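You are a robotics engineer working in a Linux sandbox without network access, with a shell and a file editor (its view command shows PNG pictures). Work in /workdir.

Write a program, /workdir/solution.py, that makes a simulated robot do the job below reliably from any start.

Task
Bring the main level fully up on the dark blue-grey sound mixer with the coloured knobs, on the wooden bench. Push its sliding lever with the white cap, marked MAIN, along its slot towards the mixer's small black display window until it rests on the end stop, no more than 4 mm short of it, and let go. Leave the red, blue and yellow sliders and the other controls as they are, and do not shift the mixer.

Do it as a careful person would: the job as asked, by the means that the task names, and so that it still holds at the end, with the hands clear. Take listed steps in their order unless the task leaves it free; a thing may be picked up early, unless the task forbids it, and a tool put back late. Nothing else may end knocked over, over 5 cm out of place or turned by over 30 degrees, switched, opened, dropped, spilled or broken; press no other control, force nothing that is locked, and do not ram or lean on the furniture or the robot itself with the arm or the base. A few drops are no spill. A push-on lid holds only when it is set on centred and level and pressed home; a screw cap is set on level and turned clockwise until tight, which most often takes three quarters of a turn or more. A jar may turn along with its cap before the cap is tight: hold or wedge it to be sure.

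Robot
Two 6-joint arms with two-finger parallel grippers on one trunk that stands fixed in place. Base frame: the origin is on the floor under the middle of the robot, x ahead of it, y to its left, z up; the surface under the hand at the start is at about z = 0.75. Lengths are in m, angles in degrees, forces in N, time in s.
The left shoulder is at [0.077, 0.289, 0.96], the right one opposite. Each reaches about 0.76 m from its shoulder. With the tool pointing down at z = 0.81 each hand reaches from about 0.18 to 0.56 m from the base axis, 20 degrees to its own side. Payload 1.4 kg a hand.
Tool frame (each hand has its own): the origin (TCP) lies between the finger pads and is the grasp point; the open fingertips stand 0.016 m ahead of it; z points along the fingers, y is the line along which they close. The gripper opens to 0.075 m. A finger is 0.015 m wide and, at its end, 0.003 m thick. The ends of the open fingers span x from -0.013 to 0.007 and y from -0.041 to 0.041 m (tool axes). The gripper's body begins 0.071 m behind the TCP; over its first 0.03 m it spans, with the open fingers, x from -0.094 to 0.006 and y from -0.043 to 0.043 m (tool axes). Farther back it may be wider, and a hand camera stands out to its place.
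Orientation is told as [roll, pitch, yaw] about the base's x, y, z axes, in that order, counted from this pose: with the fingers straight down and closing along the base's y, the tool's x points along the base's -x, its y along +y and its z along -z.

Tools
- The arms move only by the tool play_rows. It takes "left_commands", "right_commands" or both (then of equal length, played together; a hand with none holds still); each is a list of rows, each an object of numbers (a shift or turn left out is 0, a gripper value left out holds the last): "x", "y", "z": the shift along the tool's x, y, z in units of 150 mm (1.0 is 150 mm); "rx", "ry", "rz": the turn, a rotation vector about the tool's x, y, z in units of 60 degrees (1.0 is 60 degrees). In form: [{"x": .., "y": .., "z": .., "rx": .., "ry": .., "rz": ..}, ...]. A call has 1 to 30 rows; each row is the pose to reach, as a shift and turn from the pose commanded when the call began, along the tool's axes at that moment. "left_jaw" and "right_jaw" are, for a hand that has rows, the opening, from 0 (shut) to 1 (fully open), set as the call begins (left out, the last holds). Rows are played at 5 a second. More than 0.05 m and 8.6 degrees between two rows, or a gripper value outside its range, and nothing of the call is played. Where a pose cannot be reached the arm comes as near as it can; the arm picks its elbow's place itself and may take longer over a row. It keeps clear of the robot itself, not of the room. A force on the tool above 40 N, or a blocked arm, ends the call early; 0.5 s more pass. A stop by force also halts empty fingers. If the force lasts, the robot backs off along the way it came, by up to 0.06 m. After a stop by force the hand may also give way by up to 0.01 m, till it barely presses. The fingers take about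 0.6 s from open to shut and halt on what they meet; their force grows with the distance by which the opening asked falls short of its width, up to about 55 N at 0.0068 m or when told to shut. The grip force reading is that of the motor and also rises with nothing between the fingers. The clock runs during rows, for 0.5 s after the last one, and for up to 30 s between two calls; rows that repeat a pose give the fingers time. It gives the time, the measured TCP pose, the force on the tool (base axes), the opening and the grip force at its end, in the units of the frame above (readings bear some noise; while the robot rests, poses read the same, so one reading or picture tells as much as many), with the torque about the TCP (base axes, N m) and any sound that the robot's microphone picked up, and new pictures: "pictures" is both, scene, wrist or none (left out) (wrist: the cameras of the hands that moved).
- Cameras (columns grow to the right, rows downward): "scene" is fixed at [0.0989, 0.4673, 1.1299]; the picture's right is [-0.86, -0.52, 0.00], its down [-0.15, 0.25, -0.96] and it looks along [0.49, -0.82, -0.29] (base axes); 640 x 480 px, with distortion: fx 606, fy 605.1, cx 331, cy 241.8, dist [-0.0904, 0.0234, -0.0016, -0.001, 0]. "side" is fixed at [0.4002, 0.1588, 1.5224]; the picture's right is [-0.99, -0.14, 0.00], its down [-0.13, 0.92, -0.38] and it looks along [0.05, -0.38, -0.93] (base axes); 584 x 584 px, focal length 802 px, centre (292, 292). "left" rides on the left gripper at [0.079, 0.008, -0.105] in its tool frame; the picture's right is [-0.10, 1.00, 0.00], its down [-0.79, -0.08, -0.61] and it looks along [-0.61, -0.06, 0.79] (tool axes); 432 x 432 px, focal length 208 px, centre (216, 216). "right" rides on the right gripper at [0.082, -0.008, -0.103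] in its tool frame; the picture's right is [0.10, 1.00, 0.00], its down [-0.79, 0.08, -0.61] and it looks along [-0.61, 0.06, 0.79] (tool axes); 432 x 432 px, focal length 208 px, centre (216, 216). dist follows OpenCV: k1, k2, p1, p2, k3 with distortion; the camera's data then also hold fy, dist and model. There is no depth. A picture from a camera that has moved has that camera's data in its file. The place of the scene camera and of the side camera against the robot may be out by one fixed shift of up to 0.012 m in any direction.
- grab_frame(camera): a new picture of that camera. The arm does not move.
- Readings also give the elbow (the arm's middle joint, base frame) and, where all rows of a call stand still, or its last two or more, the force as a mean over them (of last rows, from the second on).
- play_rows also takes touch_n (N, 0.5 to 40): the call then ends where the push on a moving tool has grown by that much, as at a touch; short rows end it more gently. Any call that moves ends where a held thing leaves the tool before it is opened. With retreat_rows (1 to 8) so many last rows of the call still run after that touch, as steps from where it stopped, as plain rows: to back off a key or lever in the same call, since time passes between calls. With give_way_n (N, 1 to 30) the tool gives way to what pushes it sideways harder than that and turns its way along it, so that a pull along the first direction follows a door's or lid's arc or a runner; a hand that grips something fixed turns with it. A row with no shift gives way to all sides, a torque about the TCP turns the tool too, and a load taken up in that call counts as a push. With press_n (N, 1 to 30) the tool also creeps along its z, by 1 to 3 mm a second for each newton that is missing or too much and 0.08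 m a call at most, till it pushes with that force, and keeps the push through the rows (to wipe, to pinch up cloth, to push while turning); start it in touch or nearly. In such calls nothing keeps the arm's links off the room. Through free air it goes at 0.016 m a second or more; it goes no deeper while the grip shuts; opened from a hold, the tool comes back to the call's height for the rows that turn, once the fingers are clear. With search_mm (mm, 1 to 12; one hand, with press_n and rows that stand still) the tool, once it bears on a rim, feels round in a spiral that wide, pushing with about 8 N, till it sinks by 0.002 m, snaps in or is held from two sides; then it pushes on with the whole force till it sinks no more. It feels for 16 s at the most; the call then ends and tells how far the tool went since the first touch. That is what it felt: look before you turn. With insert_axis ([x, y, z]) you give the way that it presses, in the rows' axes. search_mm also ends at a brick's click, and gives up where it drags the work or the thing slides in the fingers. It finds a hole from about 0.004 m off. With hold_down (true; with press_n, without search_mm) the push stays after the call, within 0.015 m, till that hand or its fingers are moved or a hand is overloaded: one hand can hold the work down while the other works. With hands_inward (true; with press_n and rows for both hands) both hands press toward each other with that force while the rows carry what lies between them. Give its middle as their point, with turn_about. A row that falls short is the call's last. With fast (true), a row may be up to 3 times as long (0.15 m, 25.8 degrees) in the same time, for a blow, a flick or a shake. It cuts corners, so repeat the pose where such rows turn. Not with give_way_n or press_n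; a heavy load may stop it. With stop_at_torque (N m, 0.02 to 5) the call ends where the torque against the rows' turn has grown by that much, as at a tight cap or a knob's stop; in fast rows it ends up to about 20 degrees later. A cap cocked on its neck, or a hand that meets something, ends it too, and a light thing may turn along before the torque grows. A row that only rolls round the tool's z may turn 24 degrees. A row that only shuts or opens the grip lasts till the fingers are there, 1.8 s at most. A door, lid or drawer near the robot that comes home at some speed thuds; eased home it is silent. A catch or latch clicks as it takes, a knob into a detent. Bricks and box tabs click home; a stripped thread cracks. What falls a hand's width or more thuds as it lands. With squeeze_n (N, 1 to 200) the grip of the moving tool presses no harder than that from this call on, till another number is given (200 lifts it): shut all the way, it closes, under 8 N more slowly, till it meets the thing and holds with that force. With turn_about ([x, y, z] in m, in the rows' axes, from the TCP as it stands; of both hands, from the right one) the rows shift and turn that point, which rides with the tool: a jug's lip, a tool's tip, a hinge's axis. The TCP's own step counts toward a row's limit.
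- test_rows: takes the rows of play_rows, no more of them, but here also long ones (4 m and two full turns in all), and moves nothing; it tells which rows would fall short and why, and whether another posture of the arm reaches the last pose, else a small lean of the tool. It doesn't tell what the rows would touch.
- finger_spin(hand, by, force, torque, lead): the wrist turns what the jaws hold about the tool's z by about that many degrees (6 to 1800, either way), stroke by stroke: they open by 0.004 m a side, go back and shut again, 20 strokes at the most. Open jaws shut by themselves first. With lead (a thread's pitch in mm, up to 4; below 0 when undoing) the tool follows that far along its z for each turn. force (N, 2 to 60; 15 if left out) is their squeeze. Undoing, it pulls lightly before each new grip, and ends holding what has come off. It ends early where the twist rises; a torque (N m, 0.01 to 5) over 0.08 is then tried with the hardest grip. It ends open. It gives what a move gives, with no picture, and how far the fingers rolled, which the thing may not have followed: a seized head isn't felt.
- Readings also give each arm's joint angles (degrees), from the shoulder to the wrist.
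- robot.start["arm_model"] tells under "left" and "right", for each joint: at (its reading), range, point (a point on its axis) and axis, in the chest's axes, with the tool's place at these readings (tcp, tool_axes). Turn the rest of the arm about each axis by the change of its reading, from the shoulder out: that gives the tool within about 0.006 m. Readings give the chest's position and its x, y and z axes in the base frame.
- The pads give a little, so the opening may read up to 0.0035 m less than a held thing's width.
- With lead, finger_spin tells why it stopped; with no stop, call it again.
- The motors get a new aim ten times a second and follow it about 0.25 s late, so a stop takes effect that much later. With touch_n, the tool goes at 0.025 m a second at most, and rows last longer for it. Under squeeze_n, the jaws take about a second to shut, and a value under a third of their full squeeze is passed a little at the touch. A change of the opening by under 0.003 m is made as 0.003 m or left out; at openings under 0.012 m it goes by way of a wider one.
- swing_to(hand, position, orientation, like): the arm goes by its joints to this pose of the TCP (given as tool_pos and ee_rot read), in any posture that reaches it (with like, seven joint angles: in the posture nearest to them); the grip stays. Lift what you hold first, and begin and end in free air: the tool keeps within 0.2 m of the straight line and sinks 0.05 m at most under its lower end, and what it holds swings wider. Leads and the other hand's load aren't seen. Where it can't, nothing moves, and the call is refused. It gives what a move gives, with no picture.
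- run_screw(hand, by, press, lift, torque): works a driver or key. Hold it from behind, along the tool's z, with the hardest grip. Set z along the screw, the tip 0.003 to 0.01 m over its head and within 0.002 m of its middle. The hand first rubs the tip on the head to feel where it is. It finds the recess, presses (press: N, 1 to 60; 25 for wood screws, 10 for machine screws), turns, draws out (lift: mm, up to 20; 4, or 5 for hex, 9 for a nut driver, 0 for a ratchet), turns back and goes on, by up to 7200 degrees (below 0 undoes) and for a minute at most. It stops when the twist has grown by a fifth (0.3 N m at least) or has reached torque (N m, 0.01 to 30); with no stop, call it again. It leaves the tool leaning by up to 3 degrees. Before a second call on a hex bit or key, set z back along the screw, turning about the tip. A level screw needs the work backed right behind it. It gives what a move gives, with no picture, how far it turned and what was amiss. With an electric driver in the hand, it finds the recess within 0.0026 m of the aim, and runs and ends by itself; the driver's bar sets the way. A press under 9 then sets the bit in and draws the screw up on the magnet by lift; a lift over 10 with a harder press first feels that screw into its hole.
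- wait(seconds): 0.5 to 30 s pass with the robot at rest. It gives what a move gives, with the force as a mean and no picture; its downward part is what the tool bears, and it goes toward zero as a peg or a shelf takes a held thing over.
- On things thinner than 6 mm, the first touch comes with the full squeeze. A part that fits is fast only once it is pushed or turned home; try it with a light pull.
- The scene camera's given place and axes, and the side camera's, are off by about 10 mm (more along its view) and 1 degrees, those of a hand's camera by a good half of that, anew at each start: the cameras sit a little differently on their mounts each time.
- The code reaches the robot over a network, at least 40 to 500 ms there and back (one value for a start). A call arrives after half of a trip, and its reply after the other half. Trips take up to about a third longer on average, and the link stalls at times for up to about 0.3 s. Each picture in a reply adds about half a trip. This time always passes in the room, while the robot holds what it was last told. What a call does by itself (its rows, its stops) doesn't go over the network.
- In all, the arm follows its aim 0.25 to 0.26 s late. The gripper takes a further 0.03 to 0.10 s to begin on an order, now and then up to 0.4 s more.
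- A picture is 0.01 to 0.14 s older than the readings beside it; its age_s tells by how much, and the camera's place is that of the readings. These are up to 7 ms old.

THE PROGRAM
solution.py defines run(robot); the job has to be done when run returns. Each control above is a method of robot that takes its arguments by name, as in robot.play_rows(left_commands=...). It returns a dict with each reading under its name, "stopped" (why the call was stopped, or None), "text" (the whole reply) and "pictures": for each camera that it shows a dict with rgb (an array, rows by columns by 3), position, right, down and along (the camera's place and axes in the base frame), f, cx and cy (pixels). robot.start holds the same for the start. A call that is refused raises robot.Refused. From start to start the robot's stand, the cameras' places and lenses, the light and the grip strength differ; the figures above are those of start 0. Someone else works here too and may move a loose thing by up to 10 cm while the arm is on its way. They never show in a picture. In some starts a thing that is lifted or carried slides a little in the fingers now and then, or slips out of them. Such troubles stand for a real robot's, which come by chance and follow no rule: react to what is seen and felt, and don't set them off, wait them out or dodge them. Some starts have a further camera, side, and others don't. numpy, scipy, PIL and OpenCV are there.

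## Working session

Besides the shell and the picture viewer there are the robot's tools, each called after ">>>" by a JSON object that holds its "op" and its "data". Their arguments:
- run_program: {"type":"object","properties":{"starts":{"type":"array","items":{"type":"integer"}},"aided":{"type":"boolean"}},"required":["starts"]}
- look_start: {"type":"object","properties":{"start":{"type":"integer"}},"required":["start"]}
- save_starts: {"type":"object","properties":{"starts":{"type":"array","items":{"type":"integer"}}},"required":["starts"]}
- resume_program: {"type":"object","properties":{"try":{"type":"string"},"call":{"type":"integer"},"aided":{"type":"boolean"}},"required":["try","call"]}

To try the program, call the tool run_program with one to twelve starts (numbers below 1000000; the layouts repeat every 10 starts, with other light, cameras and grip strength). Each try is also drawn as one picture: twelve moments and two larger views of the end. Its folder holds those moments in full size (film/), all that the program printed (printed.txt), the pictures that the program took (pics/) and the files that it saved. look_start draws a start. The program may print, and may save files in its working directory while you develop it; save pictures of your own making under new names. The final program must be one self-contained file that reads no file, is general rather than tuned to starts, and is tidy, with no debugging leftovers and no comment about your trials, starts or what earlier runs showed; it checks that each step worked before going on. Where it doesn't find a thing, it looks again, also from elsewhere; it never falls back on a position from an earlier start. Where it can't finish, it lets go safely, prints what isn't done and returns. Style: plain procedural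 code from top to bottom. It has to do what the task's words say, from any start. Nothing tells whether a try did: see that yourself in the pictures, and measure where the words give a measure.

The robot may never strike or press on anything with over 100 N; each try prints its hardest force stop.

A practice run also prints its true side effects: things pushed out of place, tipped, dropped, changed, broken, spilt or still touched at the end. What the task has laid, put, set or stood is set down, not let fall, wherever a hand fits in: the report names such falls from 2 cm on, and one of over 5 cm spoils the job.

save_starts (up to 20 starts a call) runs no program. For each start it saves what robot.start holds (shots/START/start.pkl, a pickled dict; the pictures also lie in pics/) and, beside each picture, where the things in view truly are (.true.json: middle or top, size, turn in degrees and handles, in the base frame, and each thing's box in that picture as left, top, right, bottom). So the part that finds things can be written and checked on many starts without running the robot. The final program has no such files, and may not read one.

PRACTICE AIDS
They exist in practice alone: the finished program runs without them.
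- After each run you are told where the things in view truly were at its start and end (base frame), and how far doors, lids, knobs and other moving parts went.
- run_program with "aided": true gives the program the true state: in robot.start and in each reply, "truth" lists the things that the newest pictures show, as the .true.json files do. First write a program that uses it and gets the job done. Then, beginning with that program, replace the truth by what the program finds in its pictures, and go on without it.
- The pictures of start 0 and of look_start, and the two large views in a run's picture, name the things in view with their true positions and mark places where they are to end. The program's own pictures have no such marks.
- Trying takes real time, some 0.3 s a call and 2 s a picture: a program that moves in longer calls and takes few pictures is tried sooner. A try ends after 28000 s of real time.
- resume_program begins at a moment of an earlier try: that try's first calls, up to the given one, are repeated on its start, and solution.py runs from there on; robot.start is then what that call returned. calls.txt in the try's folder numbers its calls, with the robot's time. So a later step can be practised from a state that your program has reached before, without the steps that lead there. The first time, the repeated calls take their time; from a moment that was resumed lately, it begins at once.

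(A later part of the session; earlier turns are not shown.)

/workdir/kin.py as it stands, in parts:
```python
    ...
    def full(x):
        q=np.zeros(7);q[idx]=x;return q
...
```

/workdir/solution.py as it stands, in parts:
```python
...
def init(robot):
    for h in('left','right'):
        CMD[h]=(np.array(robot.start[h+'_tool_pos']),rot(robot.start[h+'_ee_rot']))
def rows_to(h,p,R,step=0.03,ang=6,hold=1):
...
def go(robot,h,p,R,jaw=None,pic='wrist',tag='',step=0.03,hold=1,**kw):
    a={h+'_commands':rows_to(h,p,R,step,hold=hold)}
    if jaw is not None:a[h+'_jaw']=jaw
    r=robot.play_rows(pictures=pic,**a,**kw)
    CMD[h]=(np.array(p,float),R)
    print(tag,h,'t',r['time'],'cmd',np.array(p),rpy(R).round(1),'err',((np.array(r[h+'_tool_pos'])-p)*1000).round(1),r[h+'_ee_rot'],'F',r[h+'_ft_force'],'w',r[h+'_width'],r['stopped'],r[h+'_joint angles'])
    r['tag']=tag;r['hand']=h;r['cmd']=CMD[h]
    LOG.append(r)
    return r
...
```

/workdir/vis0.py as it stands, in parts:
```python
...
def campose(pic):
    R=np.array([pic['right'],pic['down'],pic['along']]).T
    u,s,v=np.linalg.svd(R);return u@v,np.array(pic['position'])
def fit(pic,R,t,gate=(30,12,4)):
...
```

```bash
cd /workdir; cat > core.py <<'E'
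"""Slide the mixer's MAIN lever up to its end stop with the shut fingertips of one hand.

The arm's readings are too rough for a cap this small, so the hand camera does the measuring:
it sees the fingertips, and a drawing of the mixer's panel is fitted to each of its pictures.

Panel frame: the origin is on the panel under the MAIN cap at its lowest level, x runs along
the slot towards the display, y across to the other sliders, z up. Lengths are in m.
"""
from itertools import product

import cv2
import numpy as np
from scipy.optimize import least_squares
from scipy.spatial.transform import Rotation

# The mixer. Its channels are listed in the order MAIN, TAPE, AUX, MIC.
LANES = (0.0, 0.052, 0.098, 0.144)
LABELS = (("MAIN", 0.0138), ("TAPE", 0.0149), ("AUX", 0.0117), ("MIC", 0.0094))  # half widths
HUES = (50, 210, 2)  # of the TAPE, AUX and MIC caps and knobs
TRAVEL = 0.060
CAP_HALF = np.array([0.011, 0.0063])
CAP_FOOT, CAP_TOP = 0.002, 0.013
KNOB_X, KNOB_RADIUS, KNOB_TOP = 0.134, 0.0088, 0.0162
KEY_X, KEY_HALF, KEY_TOP = 0.090, np.array([0.0066, 0.0092]), 0.004
PANEL_OVER_BENCH = 0.045

# The drawing of the panel. Each solid has two paints in a row: its sides, then its top.
X_MIN, X_MAX, Y_MIN, Y_MAX = -0.023, 0.160, -0.024, 0.168
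TEXEL = 0.0002
OVERSAMPLE = 3
BARE, LETTERS, TICKS, SLOT, DISPLAY, CAPS, KNOBS, KEYS, PAINTS = 1, 2, 3, 4, 5, 6, 14, 20, 22
GOOD_FIT = 0.55  # share of the picture's detail that the drawing has to explain

# The hand. The "tip" is the lowest corner of the shut fingers, which the hand camera sees.
BENCH_Z = 0.75
TIP_IN_TOOL = np.array([0.006, 0.0, 0.016])
TIP_THICKNESS = 0.0034
TILT = 30  # degrees forward, for reach
NOSE = 0.011  # how far the tilted fingers stand ahead of the tip at the cap's height
REST_SPOTS = ((0.26, 0.24, 0.90), (0.26, 0.32, 0.87), (0.24, 0.17, 0.87))  # y to the hand's side
LOOKOUTS = ((0.40, -0.01, 0.97), (0.36, -0.07, 1.00), (0.42, 0.12, 0.97), (0.32, 0.05, 0.97))

# The push.
GLIDE = ((0.060, 0.070), (0.045, 0.032), (0.028, 0.012), (0.016, 0.005))  # gap to cap, height
RIDE = 0.0035  # height of the tip over the panel
STEP = 0.012
OVERRUN = 0.002
MAX_LAG = 0.014  # the soft arm pushes the harder, the farther it is behind its command
AT_STOP = TRAVEL - 0.002


class Setback(Exception):
    """A step did not work; the message tells which."""


# ---------------------------------------------------------------- moving a hand

def tool_axes(roll_pitch_yaw):
    return Rotation.from_euler("xyz", roll_pitch_yaw, degrees=True).as_matrix() * [-1, 1, -1]


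def read_pose(reply, side):
    return np.array(reply[side + "_tool_pos"]), tool_axes(reply[side + "_ee_rot"])


def straight_rows(start, goal):
    """Rows that lead in a straight line from one pose to another, and settle there."""
    shift = start[1].T @ (goal[0] - start[0])
    turn = Rotation.from_matrix(start[1].T @ goal[1]).as_rotvec(degrees=True)
    count = int(max(np.linalg.norm(shift) / 0.025, np.linalg.norm(turn) / 5)) + 2
    whole = np.r_[shift / 0.15, turn / 60]
    return [dict(zip(("x", "y", "z", "rx", "ry", "rz"), (whole * min(i / count, 1)).tolist()))
            for i in range(1, count + 2)]


def in_reach(robot, hand, position, axes):
    rows = straight_rows(hand["aim"], (position, axes))
    return "every row is in reach" in robot.test_rows(**{hand["side"] + "_commands": rows})["text"]


def move(robot, hand, position, axes, jaw=0.0, pictures="wrist"):
    """Command a pose of the TCP, and keep track of what the arm was last told."""
    side = hand["side"]
    rows = straight_rows(hand["aim"], (position, axes))
    reply = robot.play_rows(pictures=pictures, **{side + "_commands": rows, side + "_jaw": jaw})
    if reply["stopped"] or "out of reach" in reply["text"]:
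        hand["aim"] = read_pose(reply, side)
        raise Setback(f"the {side} arm stopped short ({reply['stopped'] or 'out of reach'})")
    hand["aim"] = (np.array(position), axes)
    return reply


def shift(robot, hand, seen, step):
    """Move the hand by a step that is given in the panel's axes."""
    position = hand["aim"][0] + seen["heading"] @ step
    if not in_reach(robot, hand, position, hand["aim"][1]):
        raise Setback(f"the lever is out of the {hand['side']} hand's reach")
    return move(robot, hand, position, hand["aim"][1])


def own_side(hand, spot):
    return np.array(spot) * [1, 1 if hand["side"] == "left" else -1, 1]


def lift_off(robot, hand):
    """Rise clear of the controls. Rising more than going back keeps the soft arm from dipping."""
    position, axes = hand["aim"]
    rise = REST_SPOTS[0][2] - 0.02 - position[2]
    if rise > 0.01:
        back = -axes[:, 2] * [1, 1, 0] / np.sin(np.radians(TILT))
        move(robot, hand, position + rise * (0.6 * back + [0, 0, 1]), axes, pictures="none")


def park(robot, hand):
    """Bring the hand to rest at its own side. Tells whether it got there."""
    for _ in range(3):
        try:
            lift_off(robot, hand)
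            move(robot, hand, own_side(hand, REST_SPOTS[0]), tool_axes([0, 0, 0]), pictures="none")
            return True
        except (Setback, robot.Refused) as setback:
            print("While parking:", setback)
    return False


# ---------------------------------------------------------------- finding the fingertips

def camera_pose(picture):
    axes = np.array([picture["right"], picture["down"], picture["along"]]).T
    return Rotation.from_matrix(axes).as_matrix(), np.array(picture["position"])


def to_pixels(points, picture):
    """Where points in the camera's frame lie in its picture."""
    return points[..., :2] / points[..., 2:] * picture["f"] + [picture["cx"], picture["cy"]]


def project(points, camera, picture):
    return to_pixels((np.asarray(points) - camera[1]) @ camera[0], picture)


def find_apex(picture, near):
    """The end of the grey finger that stands out against the wood near a pixel, or None."""
    zoom, half = 4, 28
    left, top = np.round(near).astype(int) - half
    patch = picture["rgb"][top:top + 2 * half, left:left + 2 * half].astype(np.float32)
    warmth = cv2.GaussianBlur(patch[..., 0] - patch[..., 2], (0, 0), 0.6)
    wood, finger = np.median(warmth[:half]), np.percentile(warmth, 3)
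    grey = cv2.resize(warmth, None, fx=zoom, fy=zoom) < (wood + finger) / 2
    _, parts = cv2.connectedComponents(grey.astype(np.uint8))
    from_below = parts[-1][parts[-1] > 0]
    if wood - finger < 20 or not from_below.size:
        return None
    rows, cols = np.nonzero(parts == np.bincount(from_below).argmax())
    end = rows < rows.min() + 2 * zoom
    if rows.min() == 0 or np.ptp(cols[end]) > 10 * zoom:
        return None
    return np.array([left, top]) + np.array([cols[end].mean() + 0.5, rows.min()]) / zoom


def find_tip(robot, hand):
    """Measure where the tip lies in the hand camera's frame, from the open and shut fingers."""
    side = hand["side"]
    for spot in REST_SPOTS:
        points, pixels = [], []
        for jaw, fingers in ((1.0, (-1, 1)), (0.0, (0,))):
            reply = move(robot, hand, own_side(hand, spot), tool_axes([0, 0, 0]), jaw, "none")
            if abs(reply[side + "_width"] - 0.075 * jaw) > 0.001:
                robot.wait(seconds=1)
            reply = robot.grab_frame(camera=side)
            picture = reply["pictures"][side]
            camera = camera_pose(picture)
            position, axes = read_pose(reply, side)
            spread = (reply[side + "_width"] + TIP_THICKNESS) / 2
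            for finger in fingers:
                point = position + axes @ (TIP_IN_TOOL + [0, finger * spread, 0])
                points.append((point - camera[1]) @ camera[0])
                pixels.append(find_apex(picture, to_pixels(points[-1], picture)))
        if any(pixel is None for pixel in pixels):
            continue
        fit = least_squares(lambda s: (to_pixels(points + s, picture) - pixels).ravel(), np.zeros(3))
        if np.abs(fit.fun).max() < 2.5 and np.linalg.norm(fit.x) < 0.04:
            hand["tip"] = points[-1] + fit.x
            hand["open_view"] = open_view(picture, pixels[-1])
            return
    raise Setback(f"the {side} hand's fingertips were not found in its pictures")


def open_view(picture, apex):
    """Mask of the picture's upper part, true where the shut fingers hide nothing."""
    rows, cols = np.mgrid[:int(apex[1]) + 70, :picture["rgb"].shape[1]]
    below = rows - apex[1]
    half_width = 5 + 0.55 * np.maximum(below, 0) + 0.3 * np.maximum(below - 20, 0)
    return (below < -3) | (np.abs(cols - apex[0]) > half_width)


# ---------------------------------------------------------------- drawing the panel

def panel_print():
    """The flat print on the panel as a map of paints, with x up and y to the left."""
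    sheet = np.full((round((X_MAX - X_MIN) / TEXEL), round((Y_MAX - Y_MIN) / TEXEL)), BARE, np.uint8)

    def area(x0, x1, y, half):
        return sheet[round((X_MAX - x1) / TEXEL):round((X_MAX - x0) / TEXEL),
                     round((Y_MAX - y - half) / TEXEL):round((Y_MAX - y + half) / TEXEL)]

    def write(text, field):
        ink = cv2.putText(np.zeros((120, 400), np.uint8), text, (20, 90),
                          cv2.FONT_HERSHEY_SIMPLEX, 3, 255, 11)
        x, y, width, height = cv2.boundingRect(ink)
        field[cv2.resize(ink[y:y + height, x:x + width], field.shape[::-1]) > 127] = LETTERS

    for y, (text, half) in zip(LANES, LABELS):
        write(text, area(-0.0215, -0.0131, y, half))
        for x in np.linspace(0, TRAVEL, 9):
            area(x - 0.0004, x + 0.0004, y, 0.012)[:] = TICKS
        area(-0.004, TRAVEL + 0.0035, y, 0.0012)[:] = SLOT
    for y in LANES[1:]:
        write("GAIN", area(0.110, 0.115, y, 0.0085))
    area(0.1298, 0.1469, 0, 0.0217)[:] = DISPLAY
    return sheet


PRINT = panel_print()


def panel_solids(levels):
    """Caps, knobs and keys, each as middle, outline, foot, top and paint."""
    angles = np.radians(np.arange(11.25, 360, 22.5))
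    circle = np.c_[np.cos(angles), np.sin(angles)]
    cap = np.sign(circle) * (CAP_HALF - 0.0012) + circle * 0.0012
    solids = [((level, y), cap, CAP_FOOT, CAP_TOP, CAPS + 2 * i)
              for i, (level, y) in enumerate(zip(levels, LANES))]
    for i, y in enumerate(LANES[1:]):
        solids.append(((KNOB_X, y), circle * KNOB_RADIUS, 0, KNOB_TOP, KNOBS + 2 * i))
        solids.append(((KEY_X, y), np.sign(circle) * KEY_HALF, 0, KEY_TOP, KEYS))
    return solids


def draw_panel(camera, levels, picture, shape):
    """The paints that the camera would see, OVERSAMPLE times finer than its picture."""
    axes, place = camera
    lens = np.array([[picture["f"], 0, picture["cx"]], [0, picture["f"], picture["cy"]], [0, 0, 1]])
    finer = np.array([[OVERSAMPLE, 0, -0.5], [0, OVERSAMPLE, -0.5], [0, 0, 1]])
    corner = np.array([X_MAX - TEXEL / 2, Y_MAX - TEXEL / 2, 0]) - place
    plane = np.column_stack([(0, -TEXEL, 0), (-TEXEL, 0, 0), corner])
    drawing = cv2.warpPerspective(PRINT, finer @ lens @ axes.T @ plane,
                                  (shape[1] * OVERSAMPLE, shape[0] * OVERSAMPLE),
                                  flags=cv2.INTER_NEAREST)

    def fill(points, paint):
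        if ((points - place) @ axes[:, 2]).min() > 0.01:
            pixels = np.round((project(points, camera, picture) * OVERSAMPLE - 0.5) * 16)
            cv2.fillConvexPoly(drawing, cv2.convexHull(pixels.astype(np.int32)), paint, shift=4)

    far_first = sorted(panel_solids(levels), key=lambda solid: -np.linalg.norm(solid[0] - place[:2]))
    for middle, outline, foot, top, paint in far_first:
        base = np.c_[middle + outline, np.full(len(outline), foot)]
        lid = np.c_[middle + outline * 0.96, np.full(len(outline), top)]
        fill(np.r_[base, lid], paint)
        fill(lid, paint + 1)
        if paint < KNOBS:
            fill((lid - lid.mean(0)) * [0.03, 1, 1] + lid.mean(0), SLOT)
    return drawing


# ---------------------------------------------------------------- finding the panel

def colour_spots(picture, hue, saturation):
    """Middles of the small patches of one colour."""
    smooth = cv2.GaussianBlur(picture["rgb"].astype(np.float32) / 255, (0, 0), 0.8)
    h, s, v = cv2.split(cv2.cvtColor(smooth, cv2.COLOR_RGB2HSV))
    mask = ((np.abs((h - hue + 180) % 360 - 180) < 15) & (s > saturation) & (v > 0.12))
    mask = cv2.morphologyEx(mask.astype(np.uint8), cv2.MORPH_CLOSE, np.ones((3, 3)))
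    mask = cv2.morphologyEx(mask, cv2.MORPH_OPEN, np.ones((3, 3)))
    _, _, stats, middles = cv2.connectedComponentsWithStats(mask)
    size = stats[:, cv2.CC_STAT_AREA]
    return middles[(size > 14) & (size < 2500)] + 0.5


def guess_panel(picture, saturation):
    """Yield rough camera poses and levels: a row of coloured knobs with matching caps before it."""
    axes, place = camera_pose(picture)
    height = BENCH_Z + PANEL_OVER_BENCH
    spots = []
    for hue in HUES:
        pixels = colour_spots(picture, hue, saturation)
        rays = np.c_[(pixels - [picture["cx"], picture["cy"]]) / picture["f"], np.ones(len(pixels))]
        spots.append([(pixel, place + ray * (height + KNOB_TOP / 2 - place[2]) / ray[2])
                      for pixel, ray in zip(pixels, rays @ axes.T) if ray[2] < -0.1])
    for knobs in product(*spots):
        yellow, blue, red = (spot[1] for spot in knobs)
        span = np.linalg.norm(red - yellow)
        scale = span / (LANES[3] - LANES[1])
        if not 0.6 < scale < 1.7 or np.linalg.norm((red + yellow) / 2 - blue) > 0.12 * span:
            continue
        across = (red - yellow) / span
        frame = np.column_stack([np.cross(across, (0, 0, 1)), across, (0, 0, 1)])
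        middle = np.array([KNOB_X, LANES[2], KNOB_TOP / 2])
        caps = []
        for y, candidates in zip(LANES[1:], spots):
            placed = [(pixel, middle + (point - blue) @ frame / scale) for pixel, point in candidates]
            in_lane = [(abs(at[1] - y), *pixel) for pixel, at in placed
                       if -0.05 < at[0] < TRAVEL + 0.025 and abs(at[1] - y) < 0.035]
            caps += [min(in_lane)[1:]] if in_lane else []
        if len(caps) < 3:
            continue
        pixels = np.array([spot[0] for spot in knobs] + caps)

        def pose(x):
            turned = Rotation.from_rotvec(x[:3]).as_matrix() @ frame.T @ axes
            return turned, middle + (place - blue) @ frame / scale + x[3:6]

        def misfit(x):
            points = [(KNOB_X, y, KNOB_TOP / 2) for y in LANES[1:]]
            points += [(level, y, (CAP_FOOT + CAP_TOP) / 2) for level, y in zip(x[6:], LANES[1:])]
            return np.r_[(project(points, pose(x), picture) - pixels).ravel(), x[:3] / 0.3]

        fit = least_squares(misfit, np.r_[np.zeros(6), np.full(3, 0.001)], x_scale=0.01,
                            bounds=([-np.inf] * 6 + [0] * 3, [np.inf] * 6 + [TRAVEL] * 3))
        if np.abs(fit.fun).max() < 3:
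            yield pose(fit.x), np.r_[0, fit.x[6:]]


def scan_main_level(picture, camera, visible):
    """The level at which a cap in the MAIN slot would cover the whitest pixels."""
    levels = np.arange(0, TRAVEL + 0.0005, 0.001)
    body = np.array(list(product(np.linspace(-0.01, 0.01, 9), np.linspace(-0.0055, 0.0055, 9),
                                 np.linspace(CAP_FOOT, CAP_TOP, 5))))
    pixels = project(body + levels[:, None, None] * [1, 0, 0], camera, picture) - 0.5
    pixels = pixels.astype(np.float32)
    whiteness = picture["rgb"][:len(visible)].min(axis=2) * visible
    total, weight = (cv2.remap(layer.astype(np.float32), pixels, None, cv2.INTER_LINEAR).sum(axis=1)
                     for layer in (whiteness, visible))
    return levels[np.argmax(total / (weight + 10))]


def fit_step(picture, camera, levels, visible, blur):
    """One Gauss-Newton step on the camera's pose and the levels; also tells how well they fit.

    The paints' colours are taken from the picture, and slow changes of light are filtered out.
    """
    axes, place = camera
    drawing = draw_panel(camera, levels, picture, visible.shape)
    paints = drawing[OVERSAMPLE // 2::OVERSAMPLE, OVERSAMPLE // 2::OVERSAMPLE]
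    used = (cv2.erode(paints, np.ones((3, 3))) > 0) & visible
    if used.sum() < 1500:
        return camera, levels, 0.0
    mask = used.astype(np.float32)[..., None]
    wide = (max(21, 7 * int(blur)),) * 2
    near_share = cv2.GaussianBlur(mask, (0, 0), blur)[used][:, None]
    wide_share = cv2.blur(mask, wide)[used][:, None]

    def detail(image):
        image = image * mask
        return (cv2.GaussianBlur(image, (0, 0), blur)[used] / near_share
                - cv2.blur(image, wide)[used] / wide_share)

    covers = np.dstack([cv2.resize(cv2.compare(drawing, paint, cv2.CMP_EQ), visible.shape[::-1],
                                   interpolation=cv2.INTER_AREA)
                        for paint in range(LETTERS, PAINTS)]) / np.float32(255)
    seen, drawn = detail(picture["rgb"][:len(visible)] / np.float32(255)), detail(covers)
    colours = np.linalg.solve(drawn.T @ drawn + 0.01 * np.eye(drawn.shape[1]), drawn.T @ seen)
    error = seen - drawn @ colours
    slope_down, slope_right = map(detail, np.gradient(covers @ np.float32(colours), axis=(0, 1)))

    rows, cols = np.nonzero(used)
    x, y = (cols + 0.5 - picture["cx"]) / picture["f"], (rows + 0.5 - picture["cy"]) / picture["f"]
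    height = np.where(cv2.dilate(paints, np.ones((3, 3)))[used] >= CAPS, 0.008, 0)
    nearness = np.clip((axes[2, 0] * x + axes[2, 1] * y + axes[2, 2]) / (height - place[2]), 0, 100)
    flow = [(x * y, 1 + y * y), (-1 - x * x, -x * y), (y, -x),
            (-nearness, 0 * x), (0 * x, -nearness), (x * nearness, y * nearness)]
    for i in range(len(LANES)):
        on_cap = cv2.dilate(np.uint8(paints // 2 == CAPS // 2 + i), np.ones((5, 5)))[used] * nearness
        flow.append((on_cap * (axes[0, 0] - x * axes[0, 2]), on_cap * (axes[0, 1] - y * axes[0, 2])))
    jacobian = -picture["f"] * np.stack([slope_right, slope_down], axis=2) @ np.array(flow).T

    size = np.linalg.norm(error, axis=1)
    trust = np.repeat(1 / (1 + (size / (4 * np.median(size) + 0.001)) ** 2), 3)
    jacobian = jacobian.reshape(-1, len(flow))
    weighted = jacobian.T * trust
    step = np.linalg.solve(weighted @ jacobian + np.diag([1] * 3 + [100] * 7), weighted @ error.ravel())
    camera = axes @ Rotation.from_rotvec(step[:3]).as_matrix(), place + axes @ step[3:6]
    levels = np.clip(levels + step[6:], -0.003, TRAVEL + 0.003)
    return camera, levels, 1 - (error ** 2).sum() / (seen ** 2).sum()


def fit_panel(hand, picture, camera, levels):
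    """Fit the drawing to the picture, coarse to fine. Gives what was seen, or None."""
    for blur in (5, 5, 3, 3, 3, 1.5, 1.5, 1.5, 0.8, 0.8, 0.8, 0.8):
        if blur >= 3:
            levels = np.r_[scan_main_level(picture, camera, hand["open_view"]), levels[1:]]
        camera, levels, quality = fit_step(picture, camera, levels, hand["open_view"], blur)
    read_axes, read_place = camera_pose(picture)
    panel_axes = read_axes @ camera[0].T
    if quality < GOOD_FIT or panel_axes[2, 2] < np.cos(np.radians(15)):
        return None
    yaw = np.arctan2(panel_axes[1, 0], panel_axes[0, 0])
    tip = camera[1] + camera[0] @ hand["tip"]
    return {"levels": levels, "tip": tip, "gap": levels[0] - CAP_HALF[0] - NOSE - tip[0],
            "panel": (panel_axes, read_place - panel_axes @ camera[1]), "quality": quality,
            "heading": Rotation.from_euler("z", yaw).as_matrix()}


def look(hand, reply, before=None):
    """Find the panel in the reply's picture: where it was seen before, else anywhere."""
    picture = reply["pictures"][hand["side"]]
    if before:
        (axes, place), (panel_axes, origin) = camera_pose(picture), before["panel"]
        camera = panel_axes.T @ axes, (place - origin) @ panel_axes
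        seen = fit_panel(hand, picture, camera, before["levels"])
        if seen:
            return seen
    for saturation in (0.42, 0.52, 0.33):
        for camera, levels in guess_panel(picture, saturation):
            seen = fit_panel(hand, picture, camera, levels)
            if seen:
                return seen
    return None


# ---------------------------------------------------------------- the job

def find_mixer(robot, hand):
    axes = tool_axes([0, -TILT, 0])
    for spot in LOOKOUTS:
        if in_reach(robot, hand, own_side(hand, spot), axes):
            seen = look(hand, move(robot, hand, own_side(hand, spot), axes))
            if seen:
                return seen
    raise Setback(f"the {hand['side']} hand's camera did not find the mixer")


def shift_and_look(robot, hand, before, step):
    seen = look(hand, shift(robot, hand, before, step), before)
    seen = seen or look(hand, robot.grab_frame(camera=hand["side"]), before)
    if not seen:
        raise Setback("the mixer went out of sight")
    return seen


def approach(robot, hand, seen):
    """Glide down behind the MAIN cap. Going only forwards keeps the joints' friction steady."""
    for gap, height in GLIDE:
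        step = [seen["gap"] - gap, -seen["tip"][1], height - seen["tip"][2]]
        seen = shift_and_look(robot, hand, seen, step)
    return seen


def push(robot, hand, seen):
    """Advance along the slot in short steps until the cap stands at the end of its travel."""
    lag = 0.0
    for _ in range(20):
        tip, level = seen["tip"], seen["levels"][0]
        if seen["gap"] < -0.008 or abs(tip[1]) > 0.012 or tip[2] > CAP_TOP:
            raise Setback("the fingers are not behind the cap")
        ahead = min(STEP, TRAVEL - level + max(seen["gap"], 0) + OVERRUN, MAX_LAG - lag)
        steer = np.clip([-tip[1], RIDE - tip[2]], -0.4 * ahead, 0.4 * ahead)
        seen = shift_and_look(robot, hand, seen, np.r_[ahead, steer])
        lag += ahead - (seen["tip"][0] - tip[0])
        if min(level, seen["levels"][0]) > AT_STOP or lag > MAX_LAG - OVERRUN:
            break
    return seen


def bring_up(robot, hand):
    """One go at the lever. Gives the levels as seen once the fingers are off it."""
    seen = find_mixer(robot, hand)
    print("Levels in mm:", np.round(seen["levels"] * 1000, 1))
    seen = approach(robot, hand, seen)
    seen = push(robot, hand, seen)
    seen = shift_and_look(robot, hand, seen, [-0.02, 0, 0.03])
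    seen = shift_and_look(robot, hand, seen, [0, 0, 0.035])
    return seen["levels"]


def run(robot):
    right, left = ({"side": side, "aim": read_pose(robot.start, side)} for side in ("right", "left"))
    park(robot, left)
    for hand in (right, right, left, right, left):
        level = 0
        try:
            if "tip" not in hand:
                find_tip(robot, hand)
            level = bring_up(robot, hand)[0]
        except (Setback, robot.Refused) as setback:
            print("Setback:", setback)
        park(robot, hand)
        if level > AT_STOP:
            print(f"Done: MAIN stands at {level * 1000:.1f} of {TRAVEL * 1000:.0f} mm.")
            return
    print("Not done: MAIN was not seen at its end stop.")
E
cat > devhook.txt <<'E'

# ---- dev logging
import pickle
np.set_printoptions(precision=1,suppress=True,linewidth=200)
LOG=[]
_look=look
def look(hand,reply,before=None):
    s=_look(hand,reply,before);h=hand['side']
    LOG.append(dict(reply,tag='',hand=dict(hand),before=before,seen=s))
    if s is None: print('no fit');return s
    print(len(LOG)-1,h,'t',reply['time'],'tip',s['tip']*1000,'gap %.1f'%(s['gap']*1000),'lev',s['levels']*1000,'q %.2f'%s['quality'],'rd-aim',(read_pose(reply,h)[0]-hand['aim'][0])*1000,'F',reply[h+'_ft_force'],'rot',Rotation.from_matrix(s['panel'][0]).as_rotvec(degrees=True))
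    return s
_run=run
def run(robot):
    try:_run(robot)
    finally: pickle.dump(LOG,open('log.pkl','wb'))
E
cat > exp1.txt <<'E'

def bring_up(robot, hand):
    print('tip',hand['tip']*1000)
    seen = find_mixer(robot, hand)
    seen = approach(robot, hand, seen)
    seen = push(robot, hand, seen)
    print('overshoot')
    for i in range(7):
        seen = shift_and_look(robot, hand, seen, [0.004, 0, 0])
        if abs(LOG[-1][hand['side']+'_ft_force'][0])>28: break
    seen = shift_and_look(robot, hand, seen, [-0.03, 0, 0.03])
    seen = shift_and_look(robot, hand, seen, [-0.01, 0, 0.035])
    print('touch')
    lv=seen['levels']
    seen = shift_and_look(robot, hand, seen, [0.0-seen['tip'][0], -seen['tip'][1], 0.02-seen['tip'][2]])
    seen = shift_and_look(robot, hand, seen, [0.008, -seen['tip'][1], 0.005-seen['tip'][2]])
    for i in range(6):
        seen = shift_and_look(robot, hand, seen, [0.001, 0, -0.003])
    return lv
E
cat core.py devhook.txt exp1.txt > solution.py; python3 -c "import solution"
```

```text
(no output)
```

>>> {"op": "run_program", "data": {"starts": [2]}}

```text
start 2: the program crashed; ended at 4 s after 3 calls; force stops 0; side effects: none; picture: runs/004_start2/film.png
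truly, at the start (base frame, m): main fader middle [0.467, -0.022, 0.802], slid to 0.0 (shut 0.0, open 0.06); mic fader middle [0.467, 0.122, 0.802], slid to 0.0 (shut 0.0, open 0.06); aux fader middle [0.467, 0.076, 0.802], slid to 0.0 (shut 0.0, open 0.06); tape fader middle [0.467, 0.03, 0.802], slid to 0.0 (shut 0.0, open 0.06); headphone plug middle [0.47, 0.255, 0.793], turned -90.0 degrees; headphone amplifier middle [0.47, 0.262, 0.768], turned -90.0 degrees; mic mute key middle [0.557, 0.122, 0.797], slid to -0.0 (shut 0.0, open 0.002); burn key middle [0.525, 0.232, 0.78], slid to -0.0 (shut 0.0, open 0.002); aux mute key middle [0.557, 0.076, 0.797], slid to -0.0 (shut 0.0, open 0.002); headphone cord middle [0.562, 0.191, 0.777]; tape mute key middle [0.557, 0.03, 0.797], slid to -0.0 (shut 0.0, open 0.002); tape play key middle [0.463, -0.165, 0.802], slid to -0.0 (shut 0.0, open 0.004); lid release key middle [0.522, 0.282, 0.781], slid to -0.0 (shut 0.0, open 0.002); tape stop key middle [0.463, -0.207, 0.802], slid to -0.0 (shut 0.0, open 0.004); tape rewind key middle [0.463, -0.123, 0.802], slid to -0.0 (shut 0.0, open 0.004); mixer middle [0.572, 0.05, 0.772], turned -90.0 degrees
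truly, at the end (base frame, m): main fader middle [0.467, -0.022, 0.802], slid to 0.0 (shut 0.0, open 0.06); tape volume knob middle [0.435, -0.217, 0.779], turned to 135.0 degrees (shut 0.0, open 270.0); tape stop key middle [0.463, -0.207, 0.802], slid to -0.0 (shut 0.0, open 0.004); headphone plug middle [0.47, 0.255, 0.793], turned -90.0 degrees; tape play key middle [0.463, -0.165, 0.802], slid to -0.0 (shut 0.0, open 0.004); headphone amplifier middle [0.47, 0.262, 0.768], turned -90.0 degrees; tape rewind key middle [0.463, -0.123, 0.802], slid to -0.0 (shut 0.0, open 0.004); mic fader middle [0.467, 0.122, 0.802], slid to 0.0 (shut 0.0, open 0.06); low c piano key middle [0.488, -0.316, 0.78], turned to -0.0 degrees (shut 0.0, open 4.0); low d piano key middle [0.482, -0.339, 0.78], turned to -0.0 degrees (shut 0.0, open 4.0); aux fader middle [0.467, 0.076, 0.802], slid to 0.0 (shut 0.0, open 0.06); low e piano key middle [0.488, -0.363, 0.78], turned to -0.0 degrees (shut 0.0, open 4.0); lid release key middle [0.522, 0.282, 0.781], slid to -0.0 (shut 0.0, open 0.002); low f piano key middle [0.488, -0.381, 0.78], turned to -0.0 degrees (shut 0.0, open 4.0); low c sharp piano key middle [0.516, -0.328, 0.786], turned to -0.0 degrees (shut 0.0, open 4.0); low g piano key middle [0.482, -0.405, 0.78], turned to -0.0 degrees (shut 0.0, open 4.0)
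truly, parts that move: main fader slides from 0 (shut) to 60 (open) mm: 0 at the start, 0 to 0 on the way, 0 at the end; mic fader slides from 0 (shut) to 60 (open) mm: 0 at the start, 0 to 0 on the way, 0 at the end; aux fader slides from 0 (shut) to 60 (open) mm: 0 at the start, 0 to 0 on the way, 0 at the end; tape fader slides from 0 (shut) to 60 (open) mm: 0 at the start, 0 to 0 on the way, 0 at the end; mic mute key slides from 0 (shut) to 2 (open) mm: -0 at the start, -0 to -0 on the way, -0 at the end; burn key slides from 0 (shut) to 2 (open) mm: -0 at the start, -0 to -0 on the way, -0 at the end; aux mute key slides from 0 (shut) to 2 (open) mm: -0 at the start, -0 to -0 on the way, -0 at the end; tape mute key slides from 0 (shut) to 2 (open) mm: -0 at the start, -0 to -0 on the way, -0 at the end
Traceback (most recent call last):
  File "solution.py", line 507, in run
    try:_run(robot)
        ~~~~^^^^^^^
  File "solution.py", line 484, in run
    find_tip(robot, hand)
    ~~~~~~~~^^^^^^^^^^^^^
  File "solution.py", line 173, in find_tip
    position, axes = read_pose(reply, side)
                     ~~~~~~~~~^^^^^^^^^^^^^
  File "solution.py", line 63, in read_pose
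    return np.array(reply[side + "_tool_pos"]), tool_axes(reply[side + "_ee_rot"])
                    ~~~~~^^^^^^^^^^^^^^^^^^^^
KeyError: 'right_tool_pos'
```

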